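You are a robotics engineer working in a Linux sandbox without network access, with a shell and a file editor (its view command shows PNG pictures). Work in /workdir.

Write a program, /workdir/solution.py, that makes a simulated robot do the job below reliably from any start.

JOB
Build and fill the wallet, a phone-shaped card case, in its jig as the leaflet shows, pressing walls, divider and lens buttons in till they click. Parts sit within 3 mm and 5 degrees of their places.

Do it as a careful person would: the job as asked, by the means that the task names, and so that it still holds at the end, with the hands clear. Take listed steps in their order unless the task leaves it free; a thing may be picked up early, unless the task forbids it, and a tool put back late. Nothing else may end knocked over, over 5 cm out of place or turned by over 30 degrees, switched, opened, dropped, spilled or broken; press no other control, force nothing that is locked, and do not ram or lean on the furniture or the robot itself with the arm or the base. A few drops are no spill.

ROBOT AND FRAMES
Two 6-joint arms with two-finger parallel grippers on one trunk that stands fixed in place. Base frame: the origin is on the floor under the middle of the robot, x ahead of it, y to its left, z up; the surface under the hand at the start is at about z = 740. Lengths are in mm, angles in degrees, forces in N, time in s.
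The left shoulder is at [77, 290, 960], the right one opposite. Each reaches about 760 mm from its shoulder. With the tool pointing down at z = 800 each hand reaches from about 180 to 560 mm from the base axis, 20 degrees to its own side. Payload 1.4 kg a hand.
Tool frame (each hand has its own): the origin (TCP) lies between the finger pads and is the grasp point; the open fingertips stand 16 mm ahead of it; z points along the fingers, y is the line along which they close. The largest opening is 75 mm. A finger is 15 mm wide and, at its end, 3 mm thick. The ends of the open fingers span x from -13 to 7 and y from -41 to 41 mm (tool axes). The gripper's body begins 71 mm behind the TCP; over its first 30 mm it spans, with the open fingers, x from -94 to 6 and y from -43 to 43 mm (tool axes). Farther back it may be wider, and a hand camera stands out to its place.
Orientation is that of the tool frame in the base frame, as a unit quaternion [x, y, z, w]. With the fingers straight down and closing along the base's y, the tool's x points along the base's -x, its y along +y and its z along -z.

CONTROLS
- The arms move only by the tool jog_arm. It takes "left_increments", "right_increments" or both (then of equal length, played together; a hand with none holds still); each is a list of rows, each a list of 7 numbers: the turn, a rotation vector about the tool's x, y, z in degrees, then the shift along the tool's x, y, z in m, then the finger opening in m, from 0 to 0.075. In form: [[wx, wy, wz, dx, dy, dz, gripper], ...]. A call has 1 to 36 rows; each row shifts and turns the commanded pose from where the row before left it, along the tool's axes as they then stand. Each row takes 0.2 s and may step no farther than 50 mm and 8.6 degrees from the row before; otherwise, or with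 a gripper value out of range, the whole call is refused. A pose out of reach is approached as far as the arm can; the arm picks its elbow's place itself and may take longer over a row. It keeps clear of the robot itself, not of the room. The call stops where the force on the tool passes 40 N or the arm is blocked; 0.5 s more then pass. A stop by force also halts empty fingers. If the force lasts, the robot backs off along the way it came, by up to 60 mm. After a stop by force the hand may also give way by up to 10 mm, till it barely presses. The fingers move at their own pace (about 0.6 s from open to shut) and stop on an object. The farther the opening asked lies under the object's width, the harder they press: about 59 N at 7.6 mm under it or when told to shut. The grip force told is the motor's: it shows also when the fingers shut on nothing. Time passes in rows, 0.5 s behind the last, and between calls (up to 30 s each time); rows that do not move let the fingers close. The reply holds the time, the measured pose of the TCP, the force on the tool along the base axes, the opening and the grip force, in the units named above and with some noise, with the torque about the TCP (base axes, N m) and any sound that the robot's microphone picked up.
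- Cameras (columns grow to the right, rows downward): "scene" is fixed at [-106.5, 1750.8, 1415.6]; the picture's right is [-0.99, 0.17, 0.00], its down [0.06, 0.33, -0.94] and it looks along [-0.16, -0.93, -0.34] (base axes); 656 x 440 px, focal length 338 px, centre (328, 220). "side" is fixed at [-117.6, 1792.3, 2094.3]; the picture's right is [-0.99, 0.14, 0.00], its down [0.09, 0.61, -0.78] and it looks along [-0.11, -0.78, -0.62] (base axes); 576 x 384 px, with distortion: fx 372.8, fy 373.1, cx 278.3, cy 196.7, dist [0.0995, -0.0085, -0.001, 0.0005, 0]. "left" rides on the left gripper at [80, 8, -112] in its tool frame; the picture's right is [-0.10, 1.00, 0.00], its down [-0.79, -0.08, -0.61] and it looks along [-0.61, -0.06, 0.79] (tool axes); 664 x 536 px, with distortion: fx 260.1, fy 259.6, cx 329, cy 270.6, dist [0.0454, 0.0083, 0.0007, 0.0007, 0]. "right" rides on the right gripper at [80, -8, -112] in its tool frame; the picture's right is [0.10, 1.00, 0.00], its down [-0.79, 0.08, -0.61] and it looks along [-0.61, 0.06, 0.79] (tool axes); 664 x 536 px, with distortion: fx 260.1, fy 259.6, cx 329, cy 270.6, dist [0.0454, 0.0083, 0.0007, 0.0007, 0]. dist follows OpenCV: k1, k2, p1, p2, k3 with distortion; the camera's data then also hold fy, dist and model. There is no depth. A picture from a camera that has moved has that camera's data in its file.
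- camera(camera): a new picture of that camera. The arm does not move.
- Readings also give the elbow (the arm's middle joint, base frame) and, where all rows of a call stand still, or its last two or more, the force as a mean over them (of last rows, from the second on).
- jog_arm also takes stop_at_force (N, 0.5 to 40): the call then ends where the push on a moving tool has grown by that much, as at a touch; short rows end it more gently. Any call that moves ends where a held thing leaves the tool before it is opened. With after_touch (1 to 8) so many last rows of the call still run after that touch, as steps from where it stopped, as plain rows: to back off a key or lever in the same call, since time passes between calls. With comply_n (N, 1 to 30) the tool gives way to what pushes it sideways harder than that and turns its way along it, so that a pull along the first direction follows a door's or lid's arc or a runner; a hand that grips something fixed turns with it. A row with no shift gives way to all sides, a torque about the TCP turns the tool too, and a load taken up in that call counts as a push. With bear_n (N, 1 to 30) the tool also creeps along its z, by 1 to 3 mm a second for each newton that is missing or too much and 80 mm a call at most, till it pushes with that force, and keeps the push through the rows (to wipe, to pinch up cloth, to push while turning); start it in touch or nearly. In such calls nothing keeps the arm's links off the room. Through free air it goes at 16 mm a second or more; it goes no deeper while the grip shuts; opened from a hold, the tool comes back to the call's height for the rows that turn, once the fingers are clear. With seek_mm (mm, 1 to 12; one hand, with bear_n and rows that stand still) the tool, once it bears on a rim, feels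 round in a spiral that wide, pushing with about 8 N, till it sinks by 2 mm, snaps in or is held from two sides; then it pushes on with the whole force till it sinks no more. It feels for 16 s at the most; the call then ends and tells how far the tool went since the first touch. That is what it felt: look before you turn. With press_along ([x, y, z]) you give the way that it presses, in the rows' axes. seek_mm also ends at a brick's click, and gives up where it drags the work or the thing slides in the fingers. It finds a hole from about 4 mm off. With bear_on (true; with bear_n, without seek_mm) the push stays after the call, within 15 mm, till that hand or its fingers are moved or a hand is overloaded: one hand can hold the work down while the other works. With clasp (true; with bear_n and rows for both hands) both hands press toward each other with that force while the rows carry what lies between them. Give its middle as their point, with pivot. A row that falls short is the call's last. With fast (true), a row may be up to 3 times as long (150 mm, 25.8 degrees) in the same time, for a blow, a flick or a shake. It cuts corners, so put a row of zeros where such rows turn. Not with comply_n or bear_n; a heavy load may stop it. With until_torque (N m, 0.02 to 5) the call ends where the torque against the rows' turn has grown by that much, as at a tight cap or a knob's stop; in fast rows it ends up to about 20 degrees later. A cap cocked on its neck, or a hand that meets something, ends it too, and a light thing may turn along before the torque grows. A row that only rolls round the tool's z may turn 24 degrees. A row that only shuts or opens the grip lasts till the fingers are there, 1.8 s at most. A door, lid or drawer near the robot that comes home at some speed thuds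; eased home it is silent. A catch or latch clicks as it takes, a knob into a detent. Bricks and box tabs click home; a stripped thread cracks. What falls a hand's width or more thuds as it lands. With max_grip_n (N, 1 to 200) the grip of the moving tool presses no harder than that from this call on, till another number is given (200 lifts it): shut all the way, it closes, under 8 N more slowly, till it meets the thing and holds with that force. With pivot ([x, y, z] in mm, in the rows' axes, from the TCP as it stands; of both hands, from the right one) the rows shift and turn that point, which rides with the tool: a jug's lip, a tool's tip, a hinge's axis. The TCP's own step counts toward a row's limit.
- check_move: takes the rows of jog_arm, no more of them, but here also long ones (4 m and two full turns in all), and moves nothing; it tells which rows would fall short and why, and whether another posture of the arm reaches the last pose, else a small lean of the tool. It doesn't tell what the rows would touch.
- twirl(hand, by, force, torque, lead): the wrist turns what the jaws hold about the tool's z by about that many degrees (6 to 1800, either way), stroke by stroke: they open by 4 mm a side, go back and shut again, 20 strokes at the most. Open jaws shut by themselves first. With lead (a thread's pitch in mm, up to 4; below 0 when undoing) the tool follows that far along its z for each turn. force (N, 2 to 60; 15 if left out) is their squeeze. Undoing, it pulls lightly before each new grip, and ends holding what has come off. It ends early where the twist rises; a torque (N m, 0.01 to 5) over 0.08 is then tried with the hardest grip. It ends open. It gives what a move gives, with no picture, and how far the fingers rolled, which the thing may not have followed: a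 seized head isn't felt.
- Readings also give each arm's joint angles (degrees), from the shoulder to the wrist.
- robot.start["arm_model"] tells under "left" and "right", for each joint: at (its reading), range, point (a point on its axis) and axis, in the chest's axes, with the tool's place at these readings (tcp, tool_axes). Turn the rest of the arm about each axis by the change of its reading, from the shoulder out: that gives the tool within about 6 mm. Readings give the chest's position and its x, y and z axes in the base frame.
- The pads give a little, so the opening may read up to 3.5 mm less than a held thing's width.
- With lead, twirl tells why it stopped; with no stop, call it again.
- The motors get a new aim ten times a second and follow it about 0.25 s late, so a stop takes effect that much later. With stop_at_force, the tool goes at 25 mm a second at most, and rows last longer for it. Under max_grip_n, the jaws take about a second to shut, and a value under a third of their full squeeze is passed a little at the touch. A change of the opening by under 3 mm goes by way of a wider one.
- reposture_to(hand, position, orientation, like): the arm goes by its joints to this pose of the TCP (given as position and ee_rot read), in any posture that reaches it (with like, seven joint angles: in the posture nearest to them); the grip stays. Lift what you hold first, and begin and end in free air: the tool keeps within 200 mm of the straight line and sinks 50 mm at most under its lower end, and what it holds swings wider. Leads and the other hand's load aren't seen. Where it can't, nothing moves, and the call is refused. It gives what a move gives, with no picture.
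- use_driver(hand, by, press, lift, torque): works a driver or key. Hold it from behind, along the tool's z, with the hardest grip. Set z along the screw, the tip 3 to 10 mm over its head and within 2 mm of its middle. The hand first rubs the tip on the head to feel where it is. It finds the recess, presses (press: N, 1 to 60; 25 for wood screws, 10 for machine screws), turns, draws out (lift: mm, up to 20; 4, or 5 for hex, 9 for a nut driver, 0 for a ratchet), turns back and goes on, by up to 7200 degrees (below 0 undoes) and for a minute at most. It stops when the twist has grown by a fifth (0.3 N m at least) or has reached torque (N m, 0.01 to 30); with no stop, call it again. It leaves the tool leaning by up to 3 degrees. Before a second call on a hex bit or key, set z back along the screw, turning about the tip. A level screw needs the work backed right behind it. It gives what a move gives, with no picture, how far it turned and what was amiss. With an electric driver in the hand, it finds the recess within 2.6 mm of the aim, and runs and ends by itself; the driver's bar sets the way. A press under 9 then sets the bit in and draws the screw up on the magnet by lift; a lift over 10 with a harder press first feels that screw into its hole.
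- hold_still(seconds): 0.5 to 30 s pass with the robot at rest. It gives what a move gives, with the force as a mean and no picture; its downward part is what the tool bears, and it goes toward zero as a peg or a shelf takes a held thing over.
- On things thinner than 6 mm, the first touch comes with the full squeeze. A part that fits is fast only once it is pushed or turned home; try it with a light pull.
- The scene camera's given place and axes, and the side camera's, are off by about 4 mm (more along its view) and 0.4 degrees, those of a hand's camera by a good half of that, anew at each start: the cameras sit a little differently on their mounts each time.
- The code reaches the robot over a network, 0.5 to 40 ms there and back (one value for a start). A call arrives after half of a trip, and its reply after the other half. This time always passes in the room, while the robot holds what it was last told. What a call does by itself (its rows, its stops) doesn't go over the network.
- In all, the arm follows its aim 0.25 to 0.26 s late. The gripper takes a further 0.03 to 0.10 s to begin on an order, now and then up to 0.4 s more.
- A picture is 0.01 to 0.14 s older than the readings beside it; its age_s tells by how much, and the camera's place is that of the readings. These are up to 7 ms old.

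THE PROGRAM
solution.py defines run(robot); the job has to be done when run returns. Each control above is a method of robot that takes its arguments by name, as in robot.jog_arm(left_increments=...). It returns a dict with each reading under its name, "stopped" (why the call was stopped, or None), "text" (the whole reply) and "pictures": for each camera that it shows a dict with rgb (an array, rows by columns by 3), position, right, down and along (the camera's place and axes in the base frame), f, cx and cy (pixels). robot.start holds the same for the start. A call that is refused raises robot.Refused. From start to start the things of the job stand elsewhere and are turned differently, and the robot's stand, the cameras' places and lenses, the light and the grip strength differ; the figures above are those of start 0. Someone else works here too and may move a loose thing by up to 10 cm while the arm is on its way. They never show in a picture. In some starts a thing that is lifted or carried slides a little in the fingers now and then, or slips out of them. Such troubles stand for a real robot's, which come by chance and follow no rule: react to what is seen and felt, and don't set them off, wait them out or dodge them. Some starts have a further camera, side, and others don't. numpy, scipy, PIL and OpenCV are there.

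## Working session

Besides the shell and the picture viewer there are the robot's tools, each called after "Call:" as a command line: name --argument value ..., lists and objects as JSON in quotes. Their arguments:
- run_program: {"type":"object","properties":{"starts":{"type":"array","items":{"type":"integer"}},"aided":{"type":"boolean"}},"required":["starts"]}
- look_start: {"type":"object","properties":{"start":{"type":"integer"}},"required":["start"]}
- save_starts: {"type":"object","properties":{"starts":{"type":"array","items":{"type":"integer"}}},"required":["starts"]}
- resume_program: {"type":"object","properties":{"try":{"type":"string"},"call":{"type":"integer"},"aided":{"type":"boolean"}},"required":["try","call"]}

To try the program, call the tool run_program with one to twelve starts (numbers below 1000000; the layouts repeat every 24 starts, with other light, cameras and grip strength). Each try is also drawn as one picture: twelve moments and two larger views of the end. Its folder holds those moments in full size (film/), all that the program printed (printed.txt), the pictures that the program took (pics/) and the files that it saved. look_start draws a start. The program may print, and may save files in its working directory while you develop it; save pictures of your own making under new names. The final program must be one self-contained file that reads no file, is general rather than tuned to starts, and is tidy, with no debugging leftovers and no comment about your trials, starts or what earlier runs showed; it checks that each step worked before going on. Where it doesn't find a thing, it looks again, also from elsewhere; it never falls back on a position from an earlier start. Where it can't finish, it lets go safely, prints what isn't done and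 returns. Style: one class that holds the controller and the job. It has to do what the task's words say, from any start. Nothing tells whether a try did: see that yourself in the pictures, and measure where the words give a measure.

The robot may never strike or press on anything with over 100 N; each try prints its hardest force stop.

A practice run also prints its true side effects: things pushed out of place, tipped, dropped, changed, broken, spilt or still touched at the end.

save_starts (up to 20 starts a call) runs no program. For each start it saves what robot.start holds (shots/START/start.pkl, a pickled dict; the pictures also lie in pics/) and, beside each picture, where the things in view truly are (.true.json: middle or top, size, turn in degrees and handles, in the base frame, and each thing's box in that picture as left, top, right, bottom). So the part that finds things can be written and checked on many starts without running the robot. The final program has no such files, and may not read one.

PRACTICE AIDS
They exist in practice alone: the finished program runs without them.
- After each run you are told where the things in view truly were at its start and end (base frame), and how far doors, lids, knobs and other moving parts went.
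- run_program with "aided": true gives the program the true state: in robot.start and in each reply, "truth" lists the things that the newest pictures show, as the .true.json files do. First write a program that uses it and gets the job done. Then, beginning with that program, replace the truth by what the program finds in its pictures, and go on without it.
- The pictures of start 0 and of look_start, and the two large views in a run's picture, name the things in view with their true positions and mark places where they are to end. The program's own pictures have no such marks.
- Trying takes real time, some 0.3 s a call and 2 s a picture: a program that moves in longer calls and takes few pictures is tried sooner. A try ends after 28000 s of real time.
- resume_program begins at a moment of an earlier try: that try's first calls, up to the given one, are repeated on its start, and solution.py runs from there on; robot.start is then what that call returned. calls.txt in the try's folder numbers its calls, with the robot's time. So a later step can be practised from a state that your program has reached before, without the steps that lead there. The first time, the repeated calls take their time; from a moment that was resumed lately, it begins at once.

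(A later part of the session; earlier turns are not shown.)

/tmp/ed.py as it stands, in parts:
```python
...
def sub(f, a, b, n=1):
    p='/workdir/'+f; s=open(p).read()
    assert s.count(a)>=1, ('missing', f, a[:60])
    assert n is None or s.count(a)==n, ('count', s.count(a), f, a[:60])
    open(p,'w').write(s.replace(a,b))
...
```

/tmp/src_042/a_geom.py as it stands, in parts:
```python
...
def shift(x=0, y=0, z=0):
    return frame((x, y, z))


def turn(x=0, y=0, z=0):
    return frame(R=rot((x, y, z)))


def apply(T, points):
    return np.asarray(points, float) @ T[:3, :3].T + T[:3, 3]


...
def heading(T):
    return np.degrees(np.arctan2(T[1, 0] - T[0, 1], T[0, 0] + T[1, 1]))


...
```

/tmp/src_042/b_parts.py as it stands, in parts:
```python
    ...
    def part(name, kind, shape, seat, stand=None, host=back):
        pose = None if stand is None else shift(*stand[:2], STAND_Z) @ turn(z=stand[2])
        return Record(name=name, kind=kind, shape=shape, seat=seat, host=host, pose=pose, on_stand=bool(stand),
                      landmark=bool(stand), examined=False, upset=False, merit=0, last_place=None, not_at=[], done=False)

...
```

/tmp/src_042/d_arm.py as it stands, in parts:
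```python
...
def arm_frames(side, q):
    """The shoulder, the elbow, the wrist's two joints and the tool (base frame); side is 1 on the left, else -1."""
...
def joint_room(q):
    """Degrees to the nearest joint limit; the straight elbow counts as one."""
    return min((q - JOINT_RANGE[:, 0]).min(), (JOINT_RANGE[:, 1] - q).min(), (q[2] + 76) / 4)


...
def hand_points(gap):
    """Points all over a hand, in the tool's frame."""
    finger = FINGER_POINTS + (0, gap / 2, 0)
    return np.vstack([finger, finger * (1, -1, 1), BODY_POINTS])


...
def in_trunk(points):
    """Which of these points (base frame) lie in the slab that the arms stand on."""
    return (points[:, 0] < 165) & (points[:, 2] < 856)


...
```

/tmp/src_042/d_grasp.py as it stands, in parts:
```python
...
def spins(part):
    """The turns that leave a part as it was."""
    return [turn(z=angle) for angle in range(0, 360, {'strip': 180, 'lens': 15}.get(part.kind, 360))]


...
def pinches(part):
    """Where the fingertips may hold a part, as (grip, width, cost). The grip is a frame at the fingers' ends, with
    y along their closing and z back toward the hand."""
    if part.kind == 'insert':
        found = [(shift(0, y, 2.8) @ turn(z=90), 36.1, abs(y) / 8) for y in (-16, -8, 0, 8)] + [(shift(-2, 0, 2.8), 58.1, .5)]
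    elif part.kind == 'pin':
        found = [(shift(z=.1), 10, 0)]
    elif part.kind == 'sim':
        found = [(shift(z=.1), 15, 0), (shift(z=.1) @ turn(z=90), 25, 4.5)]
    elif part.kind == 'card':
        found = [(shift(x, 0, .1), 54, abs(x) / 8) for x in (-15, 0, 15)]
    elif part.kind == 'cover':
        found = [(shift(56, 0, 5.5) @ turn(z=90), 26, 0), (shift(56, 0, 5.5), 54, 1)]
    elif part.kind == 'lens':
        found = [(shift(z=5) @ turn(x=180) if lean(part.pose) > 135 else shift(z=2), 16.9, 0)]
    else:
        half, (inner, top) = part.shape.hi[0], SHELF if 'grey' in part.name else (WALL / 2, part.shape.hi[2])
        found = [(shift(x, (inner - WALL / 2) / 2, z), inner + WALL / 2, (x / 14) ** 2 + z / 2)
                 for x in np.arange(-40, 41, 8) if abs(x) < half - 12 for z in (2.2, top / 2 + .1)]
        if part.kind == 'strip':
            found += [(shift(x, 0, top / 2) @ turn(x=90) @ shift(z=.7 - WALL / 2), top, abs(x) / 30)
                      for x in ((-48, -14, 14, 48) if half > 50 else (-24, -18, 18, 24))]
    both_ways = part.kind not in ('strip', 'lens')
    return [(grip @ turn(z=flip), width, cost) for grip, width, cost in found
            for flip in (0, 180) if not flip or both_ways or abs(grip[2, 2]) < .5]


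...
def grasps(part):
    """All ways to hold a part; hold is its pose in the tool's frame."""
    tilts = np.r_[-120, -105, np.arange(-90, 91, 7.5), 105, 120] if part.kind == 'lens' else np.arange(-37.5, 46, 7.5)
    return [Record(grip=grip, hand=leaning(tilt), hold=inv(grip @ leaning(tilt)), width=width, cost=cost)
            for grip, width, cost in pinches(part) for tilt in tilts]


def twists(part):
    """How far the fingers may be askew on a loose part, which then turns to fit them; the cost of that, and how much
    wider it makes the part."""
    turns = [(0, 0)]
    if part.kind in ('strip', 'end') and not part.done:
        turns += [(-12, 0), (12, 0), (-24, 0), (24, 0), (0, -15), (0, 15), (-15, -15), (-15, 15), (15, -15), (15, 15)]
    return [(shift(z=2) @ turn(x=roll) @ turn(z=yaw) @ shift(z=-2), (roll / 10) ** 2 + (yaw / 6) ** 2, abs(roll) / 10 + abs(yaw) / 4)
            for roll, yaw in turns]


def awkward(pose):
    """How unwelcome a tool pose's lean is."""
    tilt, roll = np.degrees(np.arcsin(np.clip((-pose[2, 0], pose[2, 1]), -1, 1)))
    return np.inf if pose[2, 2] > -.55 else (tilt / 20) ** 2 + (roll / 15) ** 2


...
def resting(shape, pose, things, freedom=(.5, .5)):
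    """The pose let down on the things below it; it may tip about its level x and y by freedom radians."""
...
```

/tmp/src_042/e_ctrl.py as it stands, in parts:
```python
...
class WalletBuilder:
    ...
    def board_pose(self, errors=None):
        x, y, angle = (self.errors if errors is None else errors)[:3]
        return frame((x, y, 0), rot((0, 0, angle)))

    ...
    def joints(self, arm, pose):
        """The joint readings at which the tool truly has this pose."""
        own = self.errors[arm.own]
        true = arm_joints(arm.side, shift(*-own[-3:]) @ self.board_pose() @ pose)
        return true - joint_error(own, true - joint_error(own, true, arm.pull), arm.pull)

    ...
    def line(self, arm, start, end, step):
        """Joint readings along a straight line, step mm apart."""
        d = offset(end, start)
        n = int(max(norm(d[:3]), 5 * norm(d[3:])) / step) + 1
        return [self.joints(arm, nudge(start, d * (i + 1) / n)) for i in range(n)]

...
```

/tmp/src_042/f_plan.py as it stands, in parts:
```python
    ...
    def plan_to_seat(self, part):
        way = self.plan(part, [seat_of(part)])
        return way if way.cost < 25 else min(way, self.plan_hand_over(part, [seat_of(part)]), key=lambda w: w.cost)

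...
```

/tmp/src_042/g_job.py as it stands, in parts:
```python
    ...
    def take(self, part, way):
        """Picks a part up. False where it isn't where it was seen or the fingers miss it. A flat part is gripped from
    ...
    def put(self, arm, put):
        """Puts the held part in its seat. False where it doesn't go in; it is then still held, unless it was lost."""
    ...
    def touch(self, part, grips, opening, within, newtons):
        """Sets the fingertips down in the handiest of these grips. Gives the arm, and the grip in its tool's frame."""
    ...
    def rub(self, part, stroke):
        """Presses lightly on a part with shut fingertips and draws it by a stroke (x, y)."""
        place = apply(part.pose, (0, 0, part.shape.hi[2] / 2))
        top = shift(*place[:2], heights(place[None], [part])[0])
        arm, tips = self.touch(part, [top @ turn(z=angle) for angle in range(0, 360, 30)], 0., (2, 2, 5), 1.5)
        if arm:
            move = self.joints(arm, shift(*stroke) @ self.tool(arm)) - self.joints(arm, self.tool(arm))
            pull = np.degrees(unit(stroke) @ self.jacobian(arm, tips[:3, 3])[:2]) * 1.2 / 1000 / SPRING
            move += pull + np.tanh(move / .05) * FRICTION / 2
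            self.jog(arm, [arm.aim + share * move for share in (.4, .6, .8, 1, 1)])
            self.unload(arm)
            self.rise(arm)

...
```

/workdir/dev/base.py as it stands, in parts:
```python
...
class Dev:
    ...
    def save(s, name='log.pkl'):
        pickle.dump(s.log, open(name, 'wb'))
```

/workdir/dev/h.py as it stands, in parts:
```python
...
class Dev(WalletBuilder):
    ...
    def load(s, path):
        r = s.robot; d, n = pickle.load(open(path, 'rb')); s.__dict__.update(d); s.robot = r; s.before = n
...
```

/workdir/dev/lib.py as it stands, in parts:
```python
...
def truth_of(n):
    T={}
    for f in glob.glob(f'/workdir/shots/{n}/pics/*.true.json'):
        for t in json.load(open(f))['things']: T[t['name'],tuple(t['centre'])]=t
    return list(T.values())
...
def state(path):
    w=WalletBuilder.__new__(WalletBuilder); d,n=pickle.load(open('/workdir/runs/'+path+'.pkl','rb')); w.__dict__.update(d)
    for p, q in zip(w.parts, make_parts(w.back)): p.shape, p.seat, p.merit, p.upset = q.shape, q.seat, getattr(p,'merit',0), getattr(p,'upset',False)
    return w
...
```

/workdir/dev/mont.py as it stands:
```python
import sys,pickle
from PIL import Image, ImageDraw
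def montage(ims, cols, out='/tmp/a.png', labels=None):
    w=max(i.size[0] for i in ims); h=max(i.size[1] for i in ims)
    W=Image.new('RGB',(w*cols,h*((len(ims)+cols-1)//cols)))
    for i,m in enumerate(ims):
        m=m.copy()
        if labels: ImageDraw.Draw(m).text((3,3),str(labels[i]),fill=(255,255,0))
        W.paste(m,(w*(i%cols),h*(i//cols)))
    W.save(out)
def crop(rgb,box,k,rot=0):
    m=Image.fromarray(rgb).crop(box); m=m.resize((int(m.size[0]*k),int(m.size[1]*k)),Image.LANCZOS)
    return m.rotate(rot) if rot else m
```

```bash
cd /workdir; cat src/e_ctrl.py
```

```text
# ---------------------------------------------------------------- the controller

class WalletBuilder:
    """Two arms, what is known about them and the parts, and the job."""

    def __init__(self, robot):
        self.robot, self.clicks, self.pops, self.reviewed_pops = robot, 0, 0, 0
        self.arms = [Record(name=name, side=side, own=slice(first, first + len(ARM_DOUBT)), q=None,
                            lag=np.zeros(6), opening=75., held=None)
                     for name, side, first in (('left', 1, 3), ('right', -1, 3 + len(ARM_DOUBT)))]
        self.errors = np.r_[450, 0, -90, np.zeros(2 * len(ARM_DOUBT))]
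        self.doubt = np.diag(np.r_[300, 300, 90, ARM_DOUBT, ARM_DOUBT] ** 2)
        self.note(robot.start)
        for arm in self.arms:
            self.forget_aim(arm)
            read = make_view(robot.start['pictures'][arm.name]).read
            arm.mount = arm.given_mount = inv(arm_frames(arm.side, arm.q)[-1]) @ read
        self.board = Record(shape=board_shape(), pose=np.eye(4))
        self.back = Record(name='back', shape=back_shape(), pose=np.eye(4), seat=np.eye(4), done=True)
        self.parts, self.scenery, self.overview = make_parts(self.back), [], []
        self.cover = next(part for part in self.parts if part.kind == 'cover')

    # ------------------------------------------------------------ where the hands are

    def listen(self, reply):
        """Counts the parts that were heard to click in and to pop loose."""
        heard = ' '.join(line for line in reply.get('text', '').splitlines() if line.startswith('heard'))
        self.clicks += heard.count('snap') + heard.count('click')
        self.pops += heard.count('pop')
        return reply

    def note(self, reply):
        """Takes over a reply's readings."""
        self.reply = self.listen(reply)
        for arm in self.arms:
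            self.note_joints(arm, read_joints(arm.side, reply[arm.name + '_joint angles'], reply[arm.name + '_position']))
            arm.gap, arm.squeeze = reply[arm.name + '_finger_gap'], reply[arm.name + '_finger_force']
        self.carry()

    def note_joints(self, arm, q):
        """The farther an arm has moved, the less is left of what was learnt about it on the spot."""
        if arm.q is not None:
            moved = np.maximum(np.abs(q - arm.q) - .1, 0)
            kept, k = np.exp(-(moved + moved.mean()) / 60), np.arange(len(self.errors))[arm.own][PLAY]
            self.errors[k] *= kept
            self.doubt[k] *= kept[:, None]
            self.doubt[:, k] *= kept
            self.doubt[k, k] += ARM_DOUBT[PLAY] ** 2 * (1 - kept ** 2)
        arm.q = q

    def carry(self):
        for arm in self.arms:
            if arm.held:
                arm.held.pose = self.tool(arm) @ arm.hold

    def other(self, arm):
        return self.arms[arm is self.arms[0]]

    def board_pose(self, errors=None):
        x, y, angle = (self.errors if errors is None else errors)[:3]
        return frame((x, y, 0), rot((0, 0, angle)))

    def tool(self, arm, q=None, errors=None):
        """Where the tool truly is at the joint readings q."""
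        q, errors = arm.q if q is None else q, self.errors if errors is None else errors
        own = errors[arm.own]
        return inv(self.board_pose(errors)) @ shift(*own[-3:]) @ arm_frames(arm.side, q + joint_error(own, q, arm.pull))[-1]

    def joints(self, arm, pose):
        """The joint readings at which the tool truly has this pose."""
        own = self.errors[arm.own]
        true = arm_joints(arm.side, shift(*-own[-3:]) @ self.board_pose() @ pose)
        return true - joint_error(own, true - joint_error(own, true, arm.pull), arm.pull)

    def jacobian(self, arm, point):
        return np.kron(np.eye(2), self.board_pose()[:3, :3].T) @ arm_jacobian(arm.side, arm.q, point)

    # ------------------------------------------------------------ looking

    def things(self, but=None):
        return [self.board, self.back] + [part for part in self.parts if part.pose is not None and part is not but]

    def picture(self, arm):
        view = make_view(self.listen(self.robot.camera(camera=arm.name))['pictures'][arm.name])
        view.pose = self.tool(arm) @ arm.mount
        for hand in self.arms:
            hide_hand(view, inv(self.tool(hand)) @ view.pose, hand.gap, hand is arm)
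        return view

    def look(self, arm):
        view = self.picture(arm)
        self.locate(arm, view)
        return view

    def sensitivity(self, arm):
        """How the camera's pose changes with each of the errors."""
        camera, H = self.tool(arm) @ arm.mount, np.zeros((6, len(self.errors)))
        for k in (0, 1, 2, *np.arange(len(self.errors))[arm.own]):
            H[:, k] = offset(self.tool(arm, errors=self.errors + .01 * np.eye(len(self.errors))[k]) @ arm.mount, camera) / .01
        return H

    def marks(self):
        return [self.board, self.back] + [part for part in self.parts if part.landmark]

    def locate(self, arm, view, start=None):
        """Finds from the board's edges where the camera was, and learns from that how the joints err."""
        guess, H = self.tool(arm) @ arm.mount, self.sensitivity(arm)
        upset = np.zeros(len(self.errors))
        upset[:3], upset[np.arange(len(self.errors))[arm.own][PLAY]] = (4, 4, 1), .5
        best, wide = None, self.doubt + np.diag(upset ** 2)
        for doubt, marks, enough in ((self.doubt, self.marks(), .6), (wide, self.marks(), .4), (wide, [self.board], 0)):
            spread = H @ doubt @ H.T + np.diag([.2 ** 2] * 3 + [.05 ** 2] * 3)
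            found = search_camera(view, guess if start is None else start, guess, spread, marks, self.things())
            if best is None or found.trust > best[0].trust + .1:
                best = found, doubt, spread
            if best[0].trust > enough:
                break
        found, doubt, spread = best
        view.pose, view.trust = guess, found.trust
        if found.trust > .4:
            gain = doubt @ H.T @ inv(spread)
            self.doubt = doubt - gain @ (spread - inv(found.weight)) @ gain.T
            for _ in range(3):
                self.errors = self.errors + gain @ offset(found.pose, self.tool(arm) @ arm.mount)
            view.pose = found.pose
            self.carry()

    def search_table(self, arm, view):
        """Locates a view by searching the whole table for the board."""
        guess, spread, best = view.pose, np.diag((12., 12, 12, 3, 3, 2)) ** 2, Record(trust=0.)
        for moved in search_board(view, self.things()):
            start = inv(moved) @ guess
            best = max(best, search_camera(view, start, start, spread, self.marks(), self.things()), key=lambda v: v.trust)
            if best.trust > .6:
                break
        if best.trust > .5:
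            H, d = self.sensitivity(arm), offset(best.pose, guess)
            if d @ np.linalg.solve(H @ self.doubt @ H.T + np.eye(6), d) > 30 or self.doubt[0, 0] > 1e4:
                board = self.board_pose() @ guess @ inv(best.pose)
                self.errors[:3] = *board[:2, 3], heading(board)
                self.doubt[:3], self.doubt[:, :3] = 0, 0
                self.doubt[:3, :3] = np.diag((25., 25, 4)) ** 2
            self.locate(arm, view, best.pose)
        return view.trust > .5

    def find_board(self, arm):
        """Looks for the board from high above, from one place after another."""
        arm.opening = arm.opening if arm.held else 10.
        self.rest(self.other(arm))
        for x, y, angle in ((400, 90, 0), (350, 200, -25), (420, 0, 0), (300, 120, 0), (400, 300, 20)):
            self.travel(arm, inv(self.board_pose()) @ shift(x, y * arm.side, 985) @ turn(z=angle * arm.side) @ DOWN)
            if self.search_table(arm, self.picture(arm)):
                return True
        return False

    def calibrate(self, arm):
        """Finds the fingertips in the hand's camera, against the white back."""
        self.rest(self.other(arm))
        best = 0.
        for x, y, angle in ((-12, -10, 90), (-40, -10, 90), (15, -10, 90), (-20, 0, 90 - 40 * arm.side)):
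            arm.opening = 60.
            self.travel(arm, shift(x, y, 805) @ turn(z=angle) @ turn(y=-15) @ DOWN)
            shots = [(self.look(arm), arm.gap)]
            self.set_opening(arm, 10)
            shots.append((self.picture(arm), arm.gap))
            mount, share = fit_mount(arm.given_mount, shots)
            if share > best:
                arm.mount, best = mount, share
            self.locate(arm, shots[1][0])
            if best > .6:
                break
        return best

    def inspect(self, point, distance, arms=None, sights=((0, 0, 1),), unlike=()):
        """Looks at a point from about this far and from one of the directions sights, but unlike the views given."""
        options = []
        for arm, angle, tilt, aside in itertools.product(arms or self.arms, range(-30, 211, 30), range(-15, 61, 15), (-.5, 0, .5)):
            spot = apply(arm.mount, distance * unit(np.array((aside, -.42, 1))))
            pose = shift(*point) @ turn(z=angle) @ turn(y=-tilt) @ DOWN @ shift(*-spot)
            sight = unit((pose @ arm.mount)[:3, 3] - point)
            cost = 12 * (1 - (np.array(sights) @ sight).max()) + abs(aside) + np.abs(self.joints(arm, pose) - arm.q).max() / 100
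            cost += sum(6 * max(0, 1 - norm(sight - unit(view.pose[:3, 3] - point)) / .6) for view in unlike)
            cost += 6 * in_trunk(apply(self.board_pose(), np.linspace((pose @ arm.mount)[:3, 3], point - (0, 30, 0), 20))).sum()
            options.append((cost + self.strain(arm, pose), arm, pose))
        for cost, arm, pose in sorted(options, key=lambda option: option[0]):
            points, other = apply(pose, self.body(arm, 10)), self.other(arm)
            if cost == np.inf or points[:, 2].min() < 782 or self.room(points, self.scenery) < 15:
                continue
            if other.held and min(self.arms_apart(arm, q) for q in self.route(arm, pose)[::-2]) < 30:
                continue
            if not other.held:
                self.rest(other)
            arm.opening = 10.
            self.travel(arm, pose)
            return self.look(arm)
        return self.inspect(point, distance * 1.2, arms, sights, unlike) if distance < 450 else None

    def refit(self, part, views, belief, reaches=REACHES, load=()):
        """Fits a part to the views about its known pose."""
        return fit_shape(part.shape, part.pose, views, self.things(part), reaches, belief, load)

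    def follow(self, host, views):
        """Refits a part that bears others. It has some play, and takes them along."""
        load = [part for part in self.parts if part.done and (part.host is host or host is self.back)]
        fit = self.refit(host, views, stiffness(host.pose, (.6, .6, .02), (1e-3, 1e-3, .3)), (2.5, 1.8, 1.3, 1.2),
                         [part for part in load if part.landmark])
        if fit.share > .4:
            moved = fit.pose @ inv(host.pose)
            for thing in [host] + load:
                thing.pose = moved @ thing.pose

    # ------------------------------------------------------------ moving

    def jog(self, arm, aims, **options):
        """Sends the arm's aim through these joint angles, a row or more for each. False where it was stopped. The robot
        rounds each row, so they are rounded here, and the next row makes up for it."""
        rows = []
        for aim in aims:
            arm.aim = np.clip(aim, *JOINT_RANGE.T)
            pose = arm_frames(arm.side, arm.aim)[-1]
            way = offset(pose, arm.sent)
            for left in range(int(max(norm(way[:3]) / 45, norm(way[3:]) / 8)) + 1, 0, -1):
                step = inv(arm.sent) @ pose
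                spin, move = (rotvec(step) / left).round(2), (step[:3, 3] / left).round(1)
                arm.sent = arm.sent @ frame(move, rot(spin))
                rows.append([*spin, *move / 1000, arm.opening / 1000])
        for first in range(0, len(rows), 36):
            self.note(self.robot.jog_arm(**{arm.name + '_increments': np.array(rows[first:first + 36]).tolist()}, **options))
            if self.reply['stopped'] or 'short by' in self.reply['text']:
                self.forget_aim(arm)
                return False
        return True

    def forget_aim(self, arm):
        arm.aim, arm.sent, arm.pull, arm.aim_known = arm.q, arm_frames(arm.side, arm.q)[-1], np.zeros(6), False

    def drive(self, arm, path):
        """Moves through joint readings in free air, leading each joint by the friction that holds it back."""
        q, aims = arm.q, [arm.aim]
        for goal in path:
            moves = np.abs(goal - q) > .1
            q, arm.pull = np.where(moves, goal, q), np.where(moves, np.sign(goal - q), arm.pull)
            aims.append(np.where(moves, q + arm.pull * FRICTION + arm.lag, aims[-1]))
        return self.jog(arm, aims[1:] + aims[-1:])

    def line(self, arm, start, end, step):
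        """Joint readings along a straight line, step mm apart."""
        d = offset(end, start)
        n = int(max(norm(d[:3]), 5 * norm(d[3:])) / step) + 1
        return [self.joints(arm, nudge(start, d * (i + 1) / n)) for i in range(n)]

    def glide(self, arm, pose, step=8.):
        return self.drive(arm, self.line(arm, self.tool(arm), pose, step))

    def route(self, arm, pose):
        """Joint readings for the way to a pose: up, over everything, and down."""
        start, goal, points = self.tool(arm), self.joints(arm, pose), self.body(arm)
        n = int(max(np.abs(goal - arm.q).max() / 7.5, norm(pose[:3, 3] - start[:3, 3]) / 40)) + 1
        over = [self.tool(arm, arm.q + (goal - arm.q) * i / n) for i in range(n + 1)]
        over = [shift(z=max(0, SAFE_Z - apply(T, points)[:, 2].min())) @ T for T in over]
        path = [self.joints(arm, T) for T in over]
        for i, T in enumerate(over[1:-1], 1):
            while meets_trunk(arm.side, path[i]) and T[2, 3] < 900:
                T = shift(z=15) @ T
                path[i] = self.joints(arm, T)
        return self.line(arm, start, over[0], 15) + path + path[-1:] + self.line(arm, over[-1], pose, 15)

    def travel(self, arm, pose):
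        if not arm.aim_known:
            self.fix_aim(arm)
        return self.drive(arm, self.route(arm, pose))

    def fix_aim(self, arm):
        """Steps are told from the last aim, which a stop leaves unknown; a move to a given pose sets it again."""
        low = apply(self.tool(arm), self.body(arm))[:, 2].min()
        if low < SAFE_Z:
            self.glide(arm, shift(z=SAFE_Z - low) @ self.tool(arm))
        self.forget_aim(arm)
        try:
            self.note(self.robot.reposture_to(hand=arm.name, position=arm.sent[:3, 3].tolist(),
                                              orientation=Rotation.from_matrix(arm.sent[:3, :3]).as_quat().tolist(),
                                              like=list(self.reply[arm.name + '_joint angles'])))
        except self.robot.Refused:
            return
        arm.aim_known = True

    def rest(self, arm):
        pose = inv(self.board_pose()) @ shift(250, 340 * arm.side, 960) @ DOWN
        if not near(self.tool(arm), pose, 40, 20):
            self.travel(arm, pose)

    def rock(self, arm, goal, point):
        """Goes to joint readings nearby. The joints stick and slip, so they are rocked to rest, in the way that moves
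        this point of the tool least. The shoulder would sway it too far: it stays stuck, or else all are just driven."""
        if abs(goal[1] - arm.q[1]) > .01:
            moved = self.drive(arm, [arm.q + share * (goal - arm.q) for share in (.4, .7, .9, 1)])
        else:
            signs = np.array(list(itertools.product((-1, 1), repeat=6))) * (1, 0, 1, 1, 1, 1)
            sway = signs * (.3 * FRICTION + .25) @ self.jacobian(arm, point).T * (1, 1, 2, 1, 1, 1)
            swing, arm.pull = signs[norm(sway).argmin()] * (FRICTION + .25), np.zeros(6)
            moved = self.jog(arm, [goal + arm.lag + size * swing for size in (.7, .65, -.6, -.55, 0)])
        if moved:
            arm.lag = np.clip(arm.lag + .15 * np.clip(goal - arm.q, -.6, .6), -.6, .6)

    def converge(self, arm, miss, goal, point, tries, host=None):
        """Rocks toward goal() till a picture confirms that miss() is under 1; it asks a little less with each try.
        The pictures also show whether the host of the goal has moved."""
        for attempt in range(1, tries + 1):
            self.rock(arm, goal(), point)
            if miss() < 1 + attempt / tries / 2 and not arm.pull.any() or attempt == tries:
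                view = self.look(arm)
                if host:
                    self.follow(host, [view])
                if miss() < 1 + attempt / tries / 2:
                    return True
        return miss() < 2

    def settle(self, arm, pose, within, hold=TIP, tries=24, host=None):
        """Brings the tool to a pose, a frame on it within so many mm along its level axes and degrees about them.
        The other joints make up for a shoulder that is stuck a little off."""
        base, others = host or self.board, [0, 2, 3, 4, 5]
        relative, level = inv(base.pose) @ pose, turn(z=np.degrees(np.arctan2(*(pose @ hold)[:2, 1])))

        def miss():
            return np.abs(offset(level @ self.tool(arm) @ hold, level @ base.pose @ relative @ hold) / within).max()

        def goal():
            q, J = self.joints(arm, base.pose @ relative), self.jacobian(arm, hold[:3, 3]) * np.c_[[1, 1, 1, .3, .3, 1]]
            if abs(arm.q[1] - q[1]) > .6:
                return self.joints(arm, shift(z=1.5) @ base.pose @ relative)
            q[others] -= np.linalg.lstsq(J[:, others], J[:, 1] * (arm.q[1] - q[1]), rcond=None)[0]
            return np.r_[q[0], arm.q[1], q[2:]]

        return self.converge(arm, miss, goal, hold[:3, 3], tries, host)

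    def set_opening(self, arm, opening, **options):
        arm.opening = float(np.clip(opening, 0, 75))
        return self.jog(arm, [arm.aim], **options)

    def push(self, arm, newtons, point):
        """What to add to the aim for a point of the tool to press straight down with this force."""
        return -np.degrees(self.jacobian(arm, point)[2]) * newtons / 1000 / SPRING

    # ------------------------------------------------------------ keeping clear

    def body(self, arm, gap=None):
        """Points on the hand and on what it holds, in the tool's frame."""
        points = hand_points(arm.gap if gap is None else gap)
        return points if arm.held is None else np.vstack([points, apply(arm.hold, arm.held.shape.points[::6])])

    def room(self, points, things):
        """How far these points stay from the table and from these things."""
        return min([points[:, 2].min() - TABLE_Z, 15.]
                   + [clearance(thing.shape, apply(inv(thing.pose), points)).min() for thing in things])

    def arms_apart(self, arm, q):
        """How far an arm at the joint readings q stays from the other one."""
        other, to_board = self.other(arm), inv(self.board_pose())
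        hands = apply(self.tool(arm, q), hand_points(10)), apply(self.tool(other), self.body(other))
        links = apply(to_board, arm_spine(arm.side, q)), apply(to_board, arm_spine(other.side, other.q))
        return min(apart(*hands), apart(hands[0], links[1]) - 45, apart(links[0], hands[1]) - 45, apart(*links) - 90)

    def strain(self, arm, pose):
        """How unwelcome a tool pose is to the arm, which is unsteady when stretched; infinite where it can't get there
        or 25 mm above."""
        low = self.joints(arm, pose)
        if joint_room(low) < 2.5:
            return np.inf
        room = min(joint_room(low), joint_room(self.joints(arm, shift(z=25) @ pose)))
        return np.inf if room < 2.5 or meets_trunk(arm.side, low) else 30 / room + max(0, -30 - low[2]) / 4
```

```bash
cd /workdir; cat > /tmp/t1.py <<'E'
exec(open('dev/lib.py').read())
w=state('042_start109/k13')
print(w.errors[:3]); 
for a in w.arms: print(a.name, w.errors[a.own][:6], w.errors[a.own][6:12], w.errors[a.own][-3:])
p=w.parts[13]; print(p.name, p.pose if p.pose is None else p.pose[:3,3])
p.pose=resting(p.shape,shift(-11.5,-189,746),[w.board],(0,0)); p.on_stand=False
print(apply(w.board_pose(),p.pose[:3,3]))
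for arm in w.arms:
    res={}
    for g in grasps(p):
        for spin in spins(p):
            pose=p.pose@spin@g.grip@g.hand
            if awkward(pose)==np.inf: continue
            low=w.joints(arm,pose)
            r=min(joint_room(low),joint_room(w.joints(arm,shift(z=25)@pose)))
            pts=np.vstack([hand_points(40), np.linspace((80, 0, -112), (40, 0, 20), 12)])
            P=apply(arm_frames(arm.side,low)[-1],pts); it=in_trunk(P)
            if r>2.5:
                pen=np.minimum(165-P[:,0],856-P[:,2]).max()
                res[(round(np.degrees(np.arcsin(-pose[2,0]))),round(heading(w.board_pose()@pose)))]=(round(pen,1),round(r,1),low.round(0),it[:-12].sum(),it[-12:].sum())
    for k,v in sorted(res.items(),key=lambda kv:kv[1][0]+max(0,-30-kv[1][2][1])*3)[:8]: print(arm.name,k,v)
print(w.plan_to_seat(p).cost)
E
python3 /tmp/t1.py; grep -i lens runs/042_start109/printed.txt | tail -3; python3 - <<'E'
exec(open('/workdir/dev/lib.py').read())
for t in truth_of(13):
    if 'lens' in t['name']: print(t['name'],t['centre'])
E
```

```text
[369.46  45.19 -91.43]
left [-0.82 -0.03  0.3  -0.07 -1.12  0.99] [ 0.27  0.43  0.56  0.84 -0.27 -0.15] [ 2.31 -0.22 -0.06]
right [-0.64 -0.37  0.8   1.91 -3.01  1.17] [ 0.02  0.36  0.89 -0.06  0.31 -0.14] [-2.18  0.39 -1.19]
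near lens None
[180.81  61.39 744.  ]
left (45, -151) (np.float64(-0.0), np.float64(3.0), array([ -43.,   30.,   38.,  -51.,  -42., -115.]), np.int64(0), np.int64(0))
left (53, -136) (np.float64(3.3), np.float64(14.1), array([ -38.,   29.,   46.,  -65.,  -51., -104.]), np.int64(15), np.int64(0))
left (-37, -46) (np.float64(6.0), np.float64(10.2), array([-57.,  61.,  -9., -15.,  -6.,   8.]), np.int64(11), np.int64(2))
left (38, -151) (np.float64(6.5), np.float64(10.6), array([ -47.,   26.,   41.,  -57.,  -36., -107.]), np.int64(8), np.int64(0))
left (-52, 44) (np.float64(6.6), np.float64(28.1), array([-26.,  49.,  36., -62., -48.,  59.]), np.int64(27), np.int64(2))
left (-45, 59) (np.float64(7.3), np.float64(29.5), array([-27.,  37.,  55., -89., -44.,  84.]), np.int64(67), np.int64(1))
left (-37, -61) (np.float64(7.3), np.float64(8.7), array([-62.,  62., -11., -14.,  -0.,   0.]), np.int64(39), np.int64(0))
left (-30, -46) (np.float64(7.5), np.float64(19.1), array([-57.,  54.,   1., -25.,  -5.,   9.]), np.int64(15), np.int64(4))
right (45, 164) (np.float64(2.0), np.float64(6.9), array([ 58.,  48.,   3., -38.,  46., 111.]), np.int64(6), np.int64(0))
right (38, 164) (np.float64(4.0), np.float64(12.9), array([ 61.,  44.,   7., -43.,  39., 105.]), np.int64(26), np.int64(0))
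right (53, 149) (np.float64(4.8), np.float64(21.4), array([ 55.,  44.,  14., -55.,  55.,  97.]), np.int64(22), np.int64(0))
right (-52, -46) (np.float64(5.9), np.float64(24.0), array([ 46.,  51.,  27., -81.,  55., -94.]), np.int64(30), np.int64(1))
right (45, 149) (np.float64(6.6), np.float64(22.8), array([ 58.,  41.,  16., -58.,  48.,  91.]), np.int64(46), np.int64(0))
right (-45, -46) (np.float64(7.4), np.float64(21.6), array([ 48.,  46.,  28., -80.,  48., -96.]), np.int64(37), np.int64(2))
right (-52, -31) (np.float64(8.3), np.float64(20.6), array([ 46.,  59.,   6., -51.,  53., -71.]), np.int64(4), np.int64(2))
right (53, 134) (np.float64(9.0), np.float64(26.4), array([ 55.,  37.,  30., -82.,  54.,  72.]), np.int64(82), np.int64(0))
21.608905861725795
Not done: near lens
black lens button [211.0, 135.0, 745.0]
black lens button [185.0, 66.0, 745.0]
```

```bash
cd /workdir; cat src/b_parts.py | sed -n 1,111p; cat dev/planall.py dev/truthy.py
```

```text
# ---------------------------------------------------------------- the kit

TABLE, GREY, DARK, WHITE = (48, 47, 53), (80, 80, 88), (57, 58, 62), (200, 202, 205)
TABLE_Z, BOARD_Z, BACK_Z, STAND_Z = 740., 749., 753.4, 756.
TABLE_EDGE = -222.
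WALL, WALL_HEIGHT, DIVIDER_HEIGHT, TAB, TAB_HEIGHT, POCKET, LIP = 4.4, 7.8, 6, 2.4, 2.4, 1.3, 1.6
SHELF = 14.3, 5.7    # how far the grey end wall's shelf reaches in, and its height
OUTLINE = box(0, 0, 162.2, 76.2, 11)


def board_shape():
    corner = np.array([(89.6, 46.6), (59, 46.6), (59, 38.3), (81.3, 38.3), (81.3, 16), (89.6, 16)])
    racks = [[box(-205.2, y, 115.2, 10.5), box(-237.2, y, 20.5, 3.1), box(-173.2, y, 20.5, 3.1)] for y in (92, 52)]
    racks += [[box(-205.2, 12, 69.1, 10.5), box(-205.2, 12, 22.5, 3.1)],
              [box(-245.3, -68, 30.6, 79)], [box(-175.2, -68, 30.6, 79)]]
    return make_shape(([box(0, 0, 619.4, 248.4)], TABLE_Z, BOARD_Z, GREY),
                      *[([corner * sides], BOARD_Z, 752.5, DARK) for sides in itertools.product((-1, 1), repeat=2)],
                      *[(rings, BOARD_Z, 754, DARK) for rings in racks],
                      *[([box(150.1, y, 18.1, 18.1), box(150.1, y, 12, 12)], BOARD_Z, 754, (125, 125, 130))
                        for y in (-30, -85)])


def back_shape():
    slots = [box(x, y, 20.5, 3.1) for x in (-32, 32) for y in (-34.3, 34.3)]
    slots += [box(-77.3, 0, 3.1, 32.4), box(77.3, 15, 3.1, 12.4), box(77.3, -15, 3.1, 12.4), box(31, 0, 3.1, 22.5)]
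    return make_shape(([OUTLINE, *slots, notched(54, 0, 36.7, 58.7, 7.2)], 750.8, BACK_Z, WHITE),
                      ([box(54, 0, 40, 62)], 750.7, 750.8, (166, 167, 175)),
                      ([OUTLINE], BOARD_Z, 750.7, (128, 129, 137)))


def insert_shape():
    outline = notched(0, 0, 36.1, 58.1, 7.2)
    pin = np.array([(-14.7, -25.3), (.7, -25.3), (.7, -21.25), (14.5, -21.25), (14.5, -17.95), (.7, -17.95),
                    (.7, -13.9), (-14.7, -13.9)])
    return make_shape(([outline, box(-1.5, 17, 26.4, 16.4), box(-1.5, -2.05, 26.4, 16.4), pin], 4.7, 6, (206, 202, 184)),
                      ([box(0, -1, 32, 53)], 4.6, 4.7, (90, 86, 78)), ([outline], 0, 4.6, (206, 202, 184)))


def sim_shape(colour):
    return make_shape(([notched(0, 0, 25, 15, 3, -1)], 0, .8, colour), ([box(-4.1, 0, 10, 9.2, 1, 1)], .8, .85, (170, 135, 55)))


def pin_shape():
    return make_shape(([box(0, 0, 14, 10, 2.5, 3)], 0, 2.4, (195, 122, 75)), ([box(13, 0, 12, 1.2)], .6, 1.7, (180, 180, 185)))


def card_shape(colour):
    stripes = [box(x, 0, 5.3, 53.6) @ np.array([(1, 0), (.353, 1)]) for x in (-24, 24)]
    return make_shape(([box(0, 0, 85.6, 54, 3, 3)], 0, .8, colour), (stripes, .8, .85, WHITE))


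def cover_shape():
    holes = [disc(56, y, 5.8) for y in (-12, 12)]
    return make_shape(([OUTLINE], 3.95, 4, (72, 92, 142)), ([box(56, 0, 26, 54, 7, 1), *holes], 4, 10, (188, 191, 199)),
                      (holes, 4, 4.05, (56, 64, 94)), ([OUTLINE], LIP, 3.95, (165, 165, 178)), ([box(0, 0, 148, 62)], 0, LIP, DARK))


def strip_shape(length, height, tabs):
    return make_shape(([box(0, 0, length, WALL)], 0, height, WHITE),
                      ([box(x, 0, size, TAB) for x, size in tabs], -TAB_HEIGHT, 0, WHITE))


def end_wall_shape(colour, tabs, shelf=False):
    """Along x like a strip, with its arms toward +y."""
    w, r, t = 36.55, 9.2, WALL
    ring = np.vstack([(w, 22.3), (w - t, 22.3), arc(w - r, r - t / 2, r - t, 0, -90, 3),
                      arc(r - w, r - t / 2, r - t, -90, -180, 3), (t - w, 22.3), (-w, 22.3),
                      arc(r - w, r - t / 2, r, 180, 270, 3), arc(w - r, r - t / 2, r, 270, 360, 3)])
    layers = [([ring], 0, WALL_HEIGHT, colour), ([box(x, 0, size, TAB) for x, size in tabs], -TAB_HEIGHT, 0, colour)]
    if shelf:
        layers.append(([box(0, (SHELF[0] + t / 2) / 2, 2 * (w - t), SHELF[0] - t / 2)], 0, SHELF[1], colour))
    return make_shape(*layers)


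def lens_shape():
    return make_shape(([disc(0, 0, 5.7)], 7, 7.05, (42, 58, 105)), ([disc(0, 0, 8.45)], 0, 7, (60, 59, 63)),
                      ([disc(0, 0, 5.3)], -4, 0, WHITE))


def leaflet_shape():
    return make_shape(([box(0, 150, 480, 320)], -20, 8, WHITE), pitch=20)


def make_parts(back):
    """The parts in the leaflet's order, each with its seat, its stand on the board, and the part that the seat is on."""
    def part(name, kind, shape, seat, stand=None, host=back):
        pose = None if stand is None else shift(*stand[:2], STAND_Z) @ turn(z=stand[2])
        return Record(name=name, kind=kind, shape=shape, seat=seat, host=host, pose=pose, on_stand=bool(stand),
                      landmark=bool(stand), examined=False, upset=False, merit=0, last_place=None, not_at=[], done=False)

    long_wall, lens = strip_shape(109, WALL_HEIGHT, ((-32, 19.8), (32, 19.8))), lens_shape()
    insert = part('insert', 'insert', insert_shape(), shift(53.8, 0, 750.8), (0, 84, 90))
    cover = part('cover', 'cover', cover_shape(), shift(0, 0, BACK_Z + WALL_HEIGHT - LIP), (203, 80, 0))
    return [insert,
            part('red sim', 'sim', sim_shape((170, 82, 70)), insert.seat @ shift(-1.5, 17, 4.7), (-55, -88, 0), insert),
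            part('green sim', 'sim', sim_shape((78, 135, 92)), insert.seat @ shift(-1.5, -2.05, 4.7), (0, -88, 0), insert),
            part('eject pin', 'pin', pin_shape(), insert.seat @ shift(-7, -19.6, 4.7), (51.4, -88, 0), insert),
            part('divider', 'strip', strip_shape(63, DIVIDER_HEIGHT, ((0, 21.8),)), shift(31, 0, BACK_Z) @ turn(z=90)),
            part('far long wall', 'strip', long_wall, shift(0, 34.3, BACK_Z)),
            part('near long wall', 'strip', long_wall, shift(0, -34.3, BACK_Z)),
            part('grey end wall', 'end', end_wall_shape((128, 129, 137), ((0, 31.7),), shelf=True),
                 shift(-77.3, 0, BACK_Z) @ turn(z=-90)),
            part('white end wall', 'end', end_wall_shape(WHITE, ((-15, 11.7), (15, 11.7))),
                 shift(77.3, 0, BACK_Z) @ turn(z=90)),
            part('yellow card', 'card', card_shape((208, 180, 80)), shift(-17, 0, BACK_Z), (250, -92, 0)),
            part('purple card', 'card', card_shape((112, 78, 148)), shift(-17, 0, BACK_Z + .8), (250, -12, 0)),
            cover,
            part('far lens', 'lens', lens, cover.seat @ shift(56, 12, 10), host=cover),
            part('near lens', 'lens', lens, cover.seat @ shift(56, -12, 10), host=cover)]
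import sys
exec(open('/workdir/dev/truthy.py').read())
for n in eval(sys.argv[1]):
    w=world(n); out=[]; t0=time.time()
    for p in w.parts:
        if p.pose is not None:
            s=''
            for k in range(4):
                way=w.plan_to_seat(p); b=p if way.cost==np.inf else (way.take.blockers+way.put.blockers+[None])[0]
                if b is None: s+='%s%s%.0f'%(way.arm.name[0],'H' if way.second else '',way.cost); break
                pk=w.plan_parking(b); s+='(%d:%.0f)'%([x is b for x in w.parts].index(True),pk.cost)
                if pk.cost==np.inf: break
                b.pose,b.on_stand=pk.put.goal,False
            out.append(s)
        else: out.append('?')
        p.pose,p.done,p.on_stand=p.seat,True,False
    print(n,w.errors[:2].astype(int),' '.join(out),'%.0fs'%(time.time()-t0),flush=True)
exec(open('/workdir/dev/lib.py').read())
NAMES={'divider':'divider','far long wall':'long wall','near long wall':'long wall','grey end wall':'grey end','white end wall':'white end','far lens':'lens','near lens':'lens'}
def world(n):
    S=start_of(n); w=WalletBuilder(Fake(S)); T=truth_of(n)
    b=[t for t in T if 'board' in t['name']][0]; w.errors[:3]=*b['centre'][:2],b['yaw']; used=[]
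    for p in w.parts:
        if p.name not in NAMES: continue
        ts=[t for t in T if NAMES[p.name] in t['name'] and not any(t is u for u in used)]
        if not ts: continue
        t=ts[0]; used.append(t); c=apply(inv(w.board_pose()),t['centre']); mid=(p.shape.lo+p.shape.hi)/2
        yaw=t['yaw']+90+(90 if t['size'][1]>t['size'][0] else 0)+(180 if 'grey' in p.name else 0)
        att=turn(x=90) if t['tilt']>55 else np.eye(4)
        p.pose=resting(p.shape,shift(*c)@turn(z=yaw)@att@shift(*-mid),[x for x in w.things(p) if getattr(x,'on_stand',True)],(0 if p.kind=='strip' else .5,.5)); p.truth=t
    return w
```

```bash
cd /workdir; cat > /tmp/e1.py <<'E'
exec(open('dev/ed.py').read())
sub('src/d_grasp.py','''    return [(shift(z=2) @ turn(x=roll) @ turn(z=yaw) @ shift(z=-2), (roll / 10) ** 2 + (yaw / 6) ** 2, abs(roll) / 10 + abs(yaw) / 4)
            for roll, yaw in turns]''','''    if part.kind == 'lens':
        turns += [(-11, 0), (11, 0)]
    return [(shift(z=2) @ turn(x=roll) @ turn(z=yaw) @ shift(z=-2), (roll / (5 if part.kind == 'lens' else 10)) ** 2 + (yaw / 6) ** 2,
             abs(roll) / 10 + abs(yaw) / 4) for roll, yaw in turns]''')
sub('src/g_job.py','''        arm, tips = self.touch(part, [top @ turn(z=angle) for angle in range(0, 360, 30)], 0., (2, 2, 5), 1.5)
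''','''        grips = [top @ turn(z=angle) @ turn(x=roll) for angle in range(0, 360, 30) for roll in (0, -25, 25)]
        arm, tips = self.touch(part, grips, 0., (2, 2, 5), 1.5)
''')
E
python3 /tmp/e1.py; cat > /tmp/t1.py <<'E'
exec(open('dev/lib.py').read())
w=state('042_start109/k13')
p=w.parts[13]
for y in (-189,-194,-199,-204):
    p.pose=resting(p.shape,shift(-11.5,y,746),[w.board],(0,0)); p.on_stand=False
    t=time.time(); way=w.plan_to_seat(p); print(y,way.cost,time.time()-t)
    if way.cost<np.inf:
        T=way.take.pose; print(way.arm.name,np.degrees(np.arcsin([-T[2,0],T[2,1]])),way.take.opening,way.take.cost,way.put.cost,w.joints(way.arm,T))
E
python3 /tmp/t1.py
```

```text
-189 21.608905861725795 0.4740438461303711
left [45.  0.] 29.9 15.519463121768204 6.089442739957592 [ -43.04   30.43   37.59  -51.4   -41.86 -115.04]
-194 inf 0.46078944206237793
-199 inf 0.46418094635009766
-204 inf 0.4682130813598633
```

```bash
cd /workdir; cat > /tmp/t1.py <<'E'
exec(open('dev/lib.py').read())
w=state('042_start109/k13')
p=w.parts[13]
p.pose=resting(p.shape,shift(-11.5,-194,746),[w.board],(0,0)); p.on_stand=False
pts=np.vstack([hand_points(40), np.linspace((80, 0, -112), (40, 0, 20), 12)])
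for arm in w.arms:
    res=[]
    for g in grasps(p):
        for spin in spins(p):
          for roll in (0,-11,11,-22,22):
            pose=p.pose@spin@g.grip@shift(z=2) @ turn(x=roll)@shift(z=-2)@g.hand
            if awkward(pose)==np.inf: continue
            low=w.joints(arm,pose)
            r=min(joint_room(low),joint_room(w.joints(arm,shift(z=25)@pose)))
            P=apply(arm_frames(arm.side,low)[-1],pts)
            if r>2.5:
                pen=np.minimum(165-P[:,0],856-P[:,2])
                res.append((round(pen.max(),1),roll,round(np.degrees(np.arcsin(-pose[2,0]))),round(r,1),low.round(0),pts[pen.argmax()].round(0),P[pen.argmax()].round(0)))
    for rl in (0,11,22):
      for v in sorted([r for r in res if abs(r[1])==rl],key=lambda v:v[0])[:4]: print(arm.name,*v)
E
python3 /tmp/t1.py
```

```text
left 4.9 0 45 3.9 [ -44.   30.   39.  -53.  -42. -114.] [ -7. -23.  16.] [160.  79. 755.]
left 8.2 0 53 15.2 [ -38.   28.   47.  -66.  -51. -103.] [-39. -42. -32.] [157. 101. 811.]
left 11.0 0 -37 10.8 [-57.  61.  -8. -16.  -6.   8.] [40.  0. 20.] [154.  93. 774.]
left 11.5 0 38 11.6 [ -48.   25.   42.  -58.  -36. -106.] [-46. -47. -45.] [153. 103. 826.]
left 4.2 -11 44 7.4 [ -45.   37.   28.  -40.  -40. -111.] [ -7. -23.  16.] [161.  78. 760.]
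left 5.0 -11 37 13.8 [ -50.   33.   30.  -45.  -34. -104.] [-39. -42. -32.] [160.  86. 819.]
left 6.1 -11 29 5.9 [ -56.   33.   27.  -40.  -24. -112.] [-46. -47. -45.] [159.  91. 833.]
left 6.5 -11 51 16.8 [ -39.   34.   36.  -52.  -50. -101.] [ -7. -23.  16.] [158.  73. 761.]
left -0.1 -22 34 4.6 [ -54.   45.   12.  -23.  -27. -113.] [ -7. -23.  16.] [165.  80. 764.]
left 2.7 -22 47 4.5 [ -43.   48.   15.  -24.  -43. -113.] [ -7. -23.  16.] [162.  76. 766.]
left 3.1 -22 41 10.5 [ -47.   44.   17.  -28.  -38. -107.] [ -7. -23.  16.] [162.  76. 764.]
left 3.4 -22 34 15.9 [ -51.   42.   18.  -31.  -33. -102.] [ -7. -23.  16.] [162.  75. 763.]
right 7.2 0 45 7.8 [ 59.  48.   4. -39.  46. 110.] [-7. 23. 16.] [158.  57. 760.]
right 9.1 0 38 13.7 [ 62.  44.   7. -44.  39. 104.] [-39.  42. -32.] [156.  35. 815.]
right 10.0 0 53 22.5 [ 55.  44.  15. -56.  55.  96.] [-7. 23. 16.] [155.  59. 763.]
right 11.1 0 -52 23.0 [ 46.  50.  28. -83.  55. -95.] [  7. -23.  16.] [154.  60. 766.]
right 5.2 11 51 4.4 [ 57.  60. -15. -17.  49. 114.] [-7. 23. 16.] [160.  58. 763.]
right 7.1 11 44 10.4 [ 60.  56. -11. -23.  43. 108.] [-7. 23. 16.] [158.  59. 762.]
right 7.3 -11 44 5.2 [ 58.  41.  17. -54.  48. 113.] [-7. 23. 16.] [158.  55. 757.]
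right 8.3 11 29 5.8 [ 68.  54. -13. -22.  27. 112.] [-39.  42. -32.] [157.  44. 817.]
right 5.5 -22 -47 21.5 [ 46.  58.  10. -51.  56. -95.] [  7. -23.  16.] [160.  66. 771.]
right 6.2 -22 -47 16.1 [ 48.  69. -12. -25.  50. -76.] [40.  0. 20.] [159. 100. 783.]
right 6.8 -22 -41 21.2 [ 48.  56.   9. -48.  49. -96.] [  7. -23.  16.] [158.  67. 770.]
right 7.0 22 47 15.6 [ 56.  60. -13. -23.  54.  94.] [-7. 23. 16.] [158.  65. 768.]
```

```bash
cd /workdir; ls shots/13/pics; python3 - <<'E'
from PIL import Image
import json,numpy as np
im=Image.open('/workdir/shots/13/pics/000_scene.png'); print(im.size)
print(open('/workdir/shots/13/pics/000_scene.json').read()[:500])
E
ls runs/042_start109/film
```

```text
000_left.json
000_left.png
000_left.true.json
000_right.json
000_right.png
000_right.true.json
000_scene.json
000_scene.png
000_scene.true.json
000_side.json
000_side.png
000_side.true.json
(656, 440)
{"position": [612.5, -1352.8, 1224.1], "right": [0.9113, 0.4118, 0.0], "down": [0.1037, -0.2295, -0.9678], "along": [-0.3985, 0.8819, -0.2518], "f": 604.4, "cx": 328.0, "cy": 220.0, "age_s": 0.102}
00_0s.png
01_45s.png
02_135s.png
03_188s.png
04_299s.png
05_436s.png
06_676s.png
07_944s.png
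08_1162s.png
09_1359s.png
10_1682s.png
11_1968s.png
```

View /workdir/runs/042_start109/film.png

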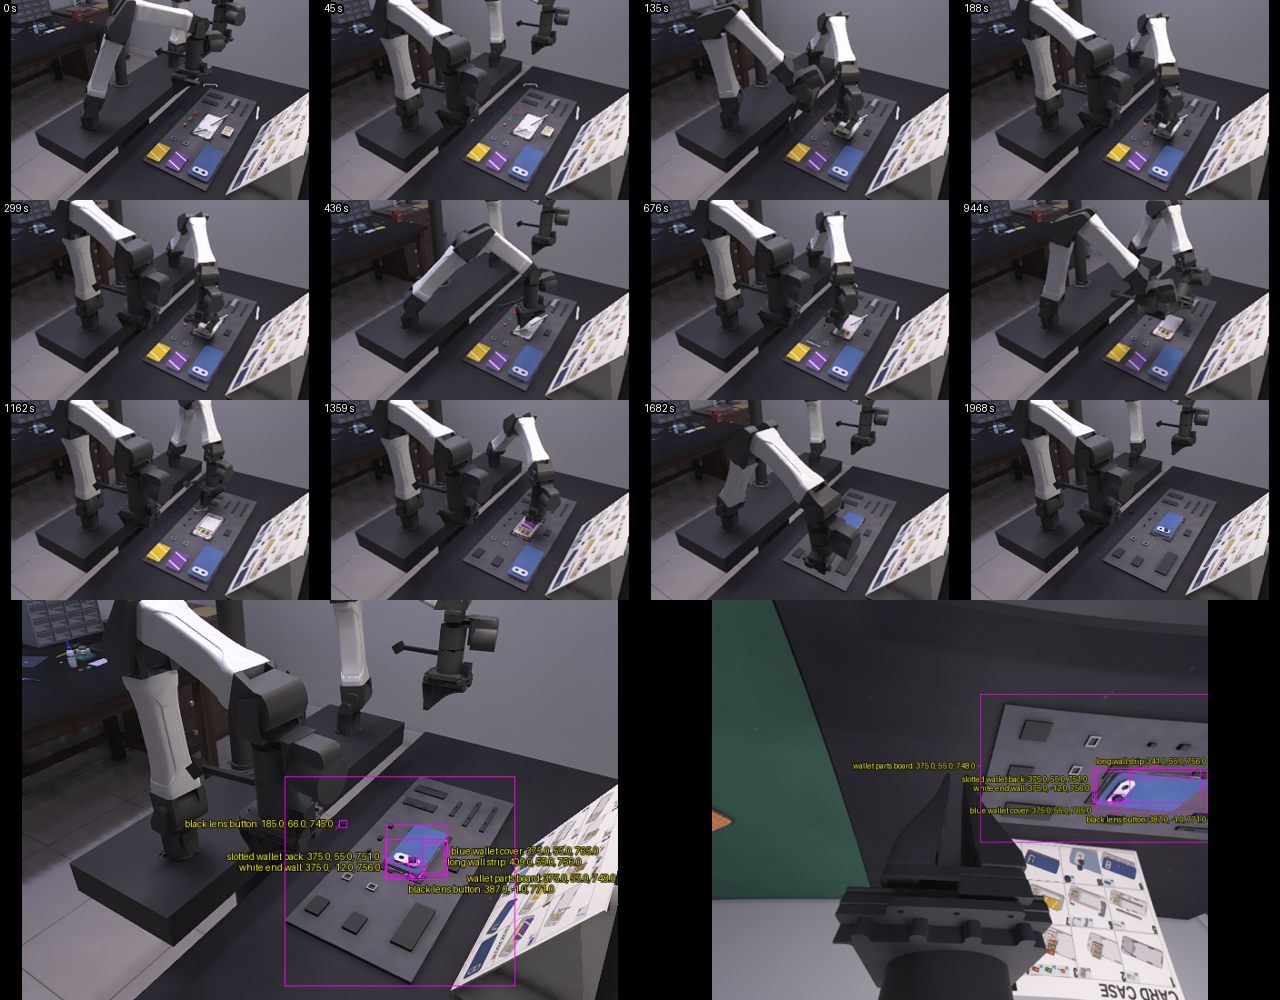

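```bash
cd /workdir; python3 - <<'E'
from PIL import Image,ImageDraw
import json,numpy as np
d=json.load(open('runs/042_start109/pics/000_scene.json'))
im=Image.open('runs/042_start109/pics/000_scene.png').convert('RGB')
im=Image.fromarray((255*(np.array(im)/255.)**.6).astype(np.uint8)).resize((1312,880),Image.LANCZOS); dr=ImageDraw.Draw(im)
def pr(p):
    v=np.array(p)-d['position']; z=v@d['along']; return 2*(d['cx']+d['f']*(v@d['right'])/z),2*(d['cy']+d['f']*(v@d['down'])/z)
for z,c in ((855,'red'),(800,'green'),(780,'cyan'),(740,'yellow')):
    dr.line([pr((164,-450,z)),pr((164,450,z))],fill=c)
im.crop((0,200,900,880)).save('/tmp/a.png')
E
```

```text
(no output)
```

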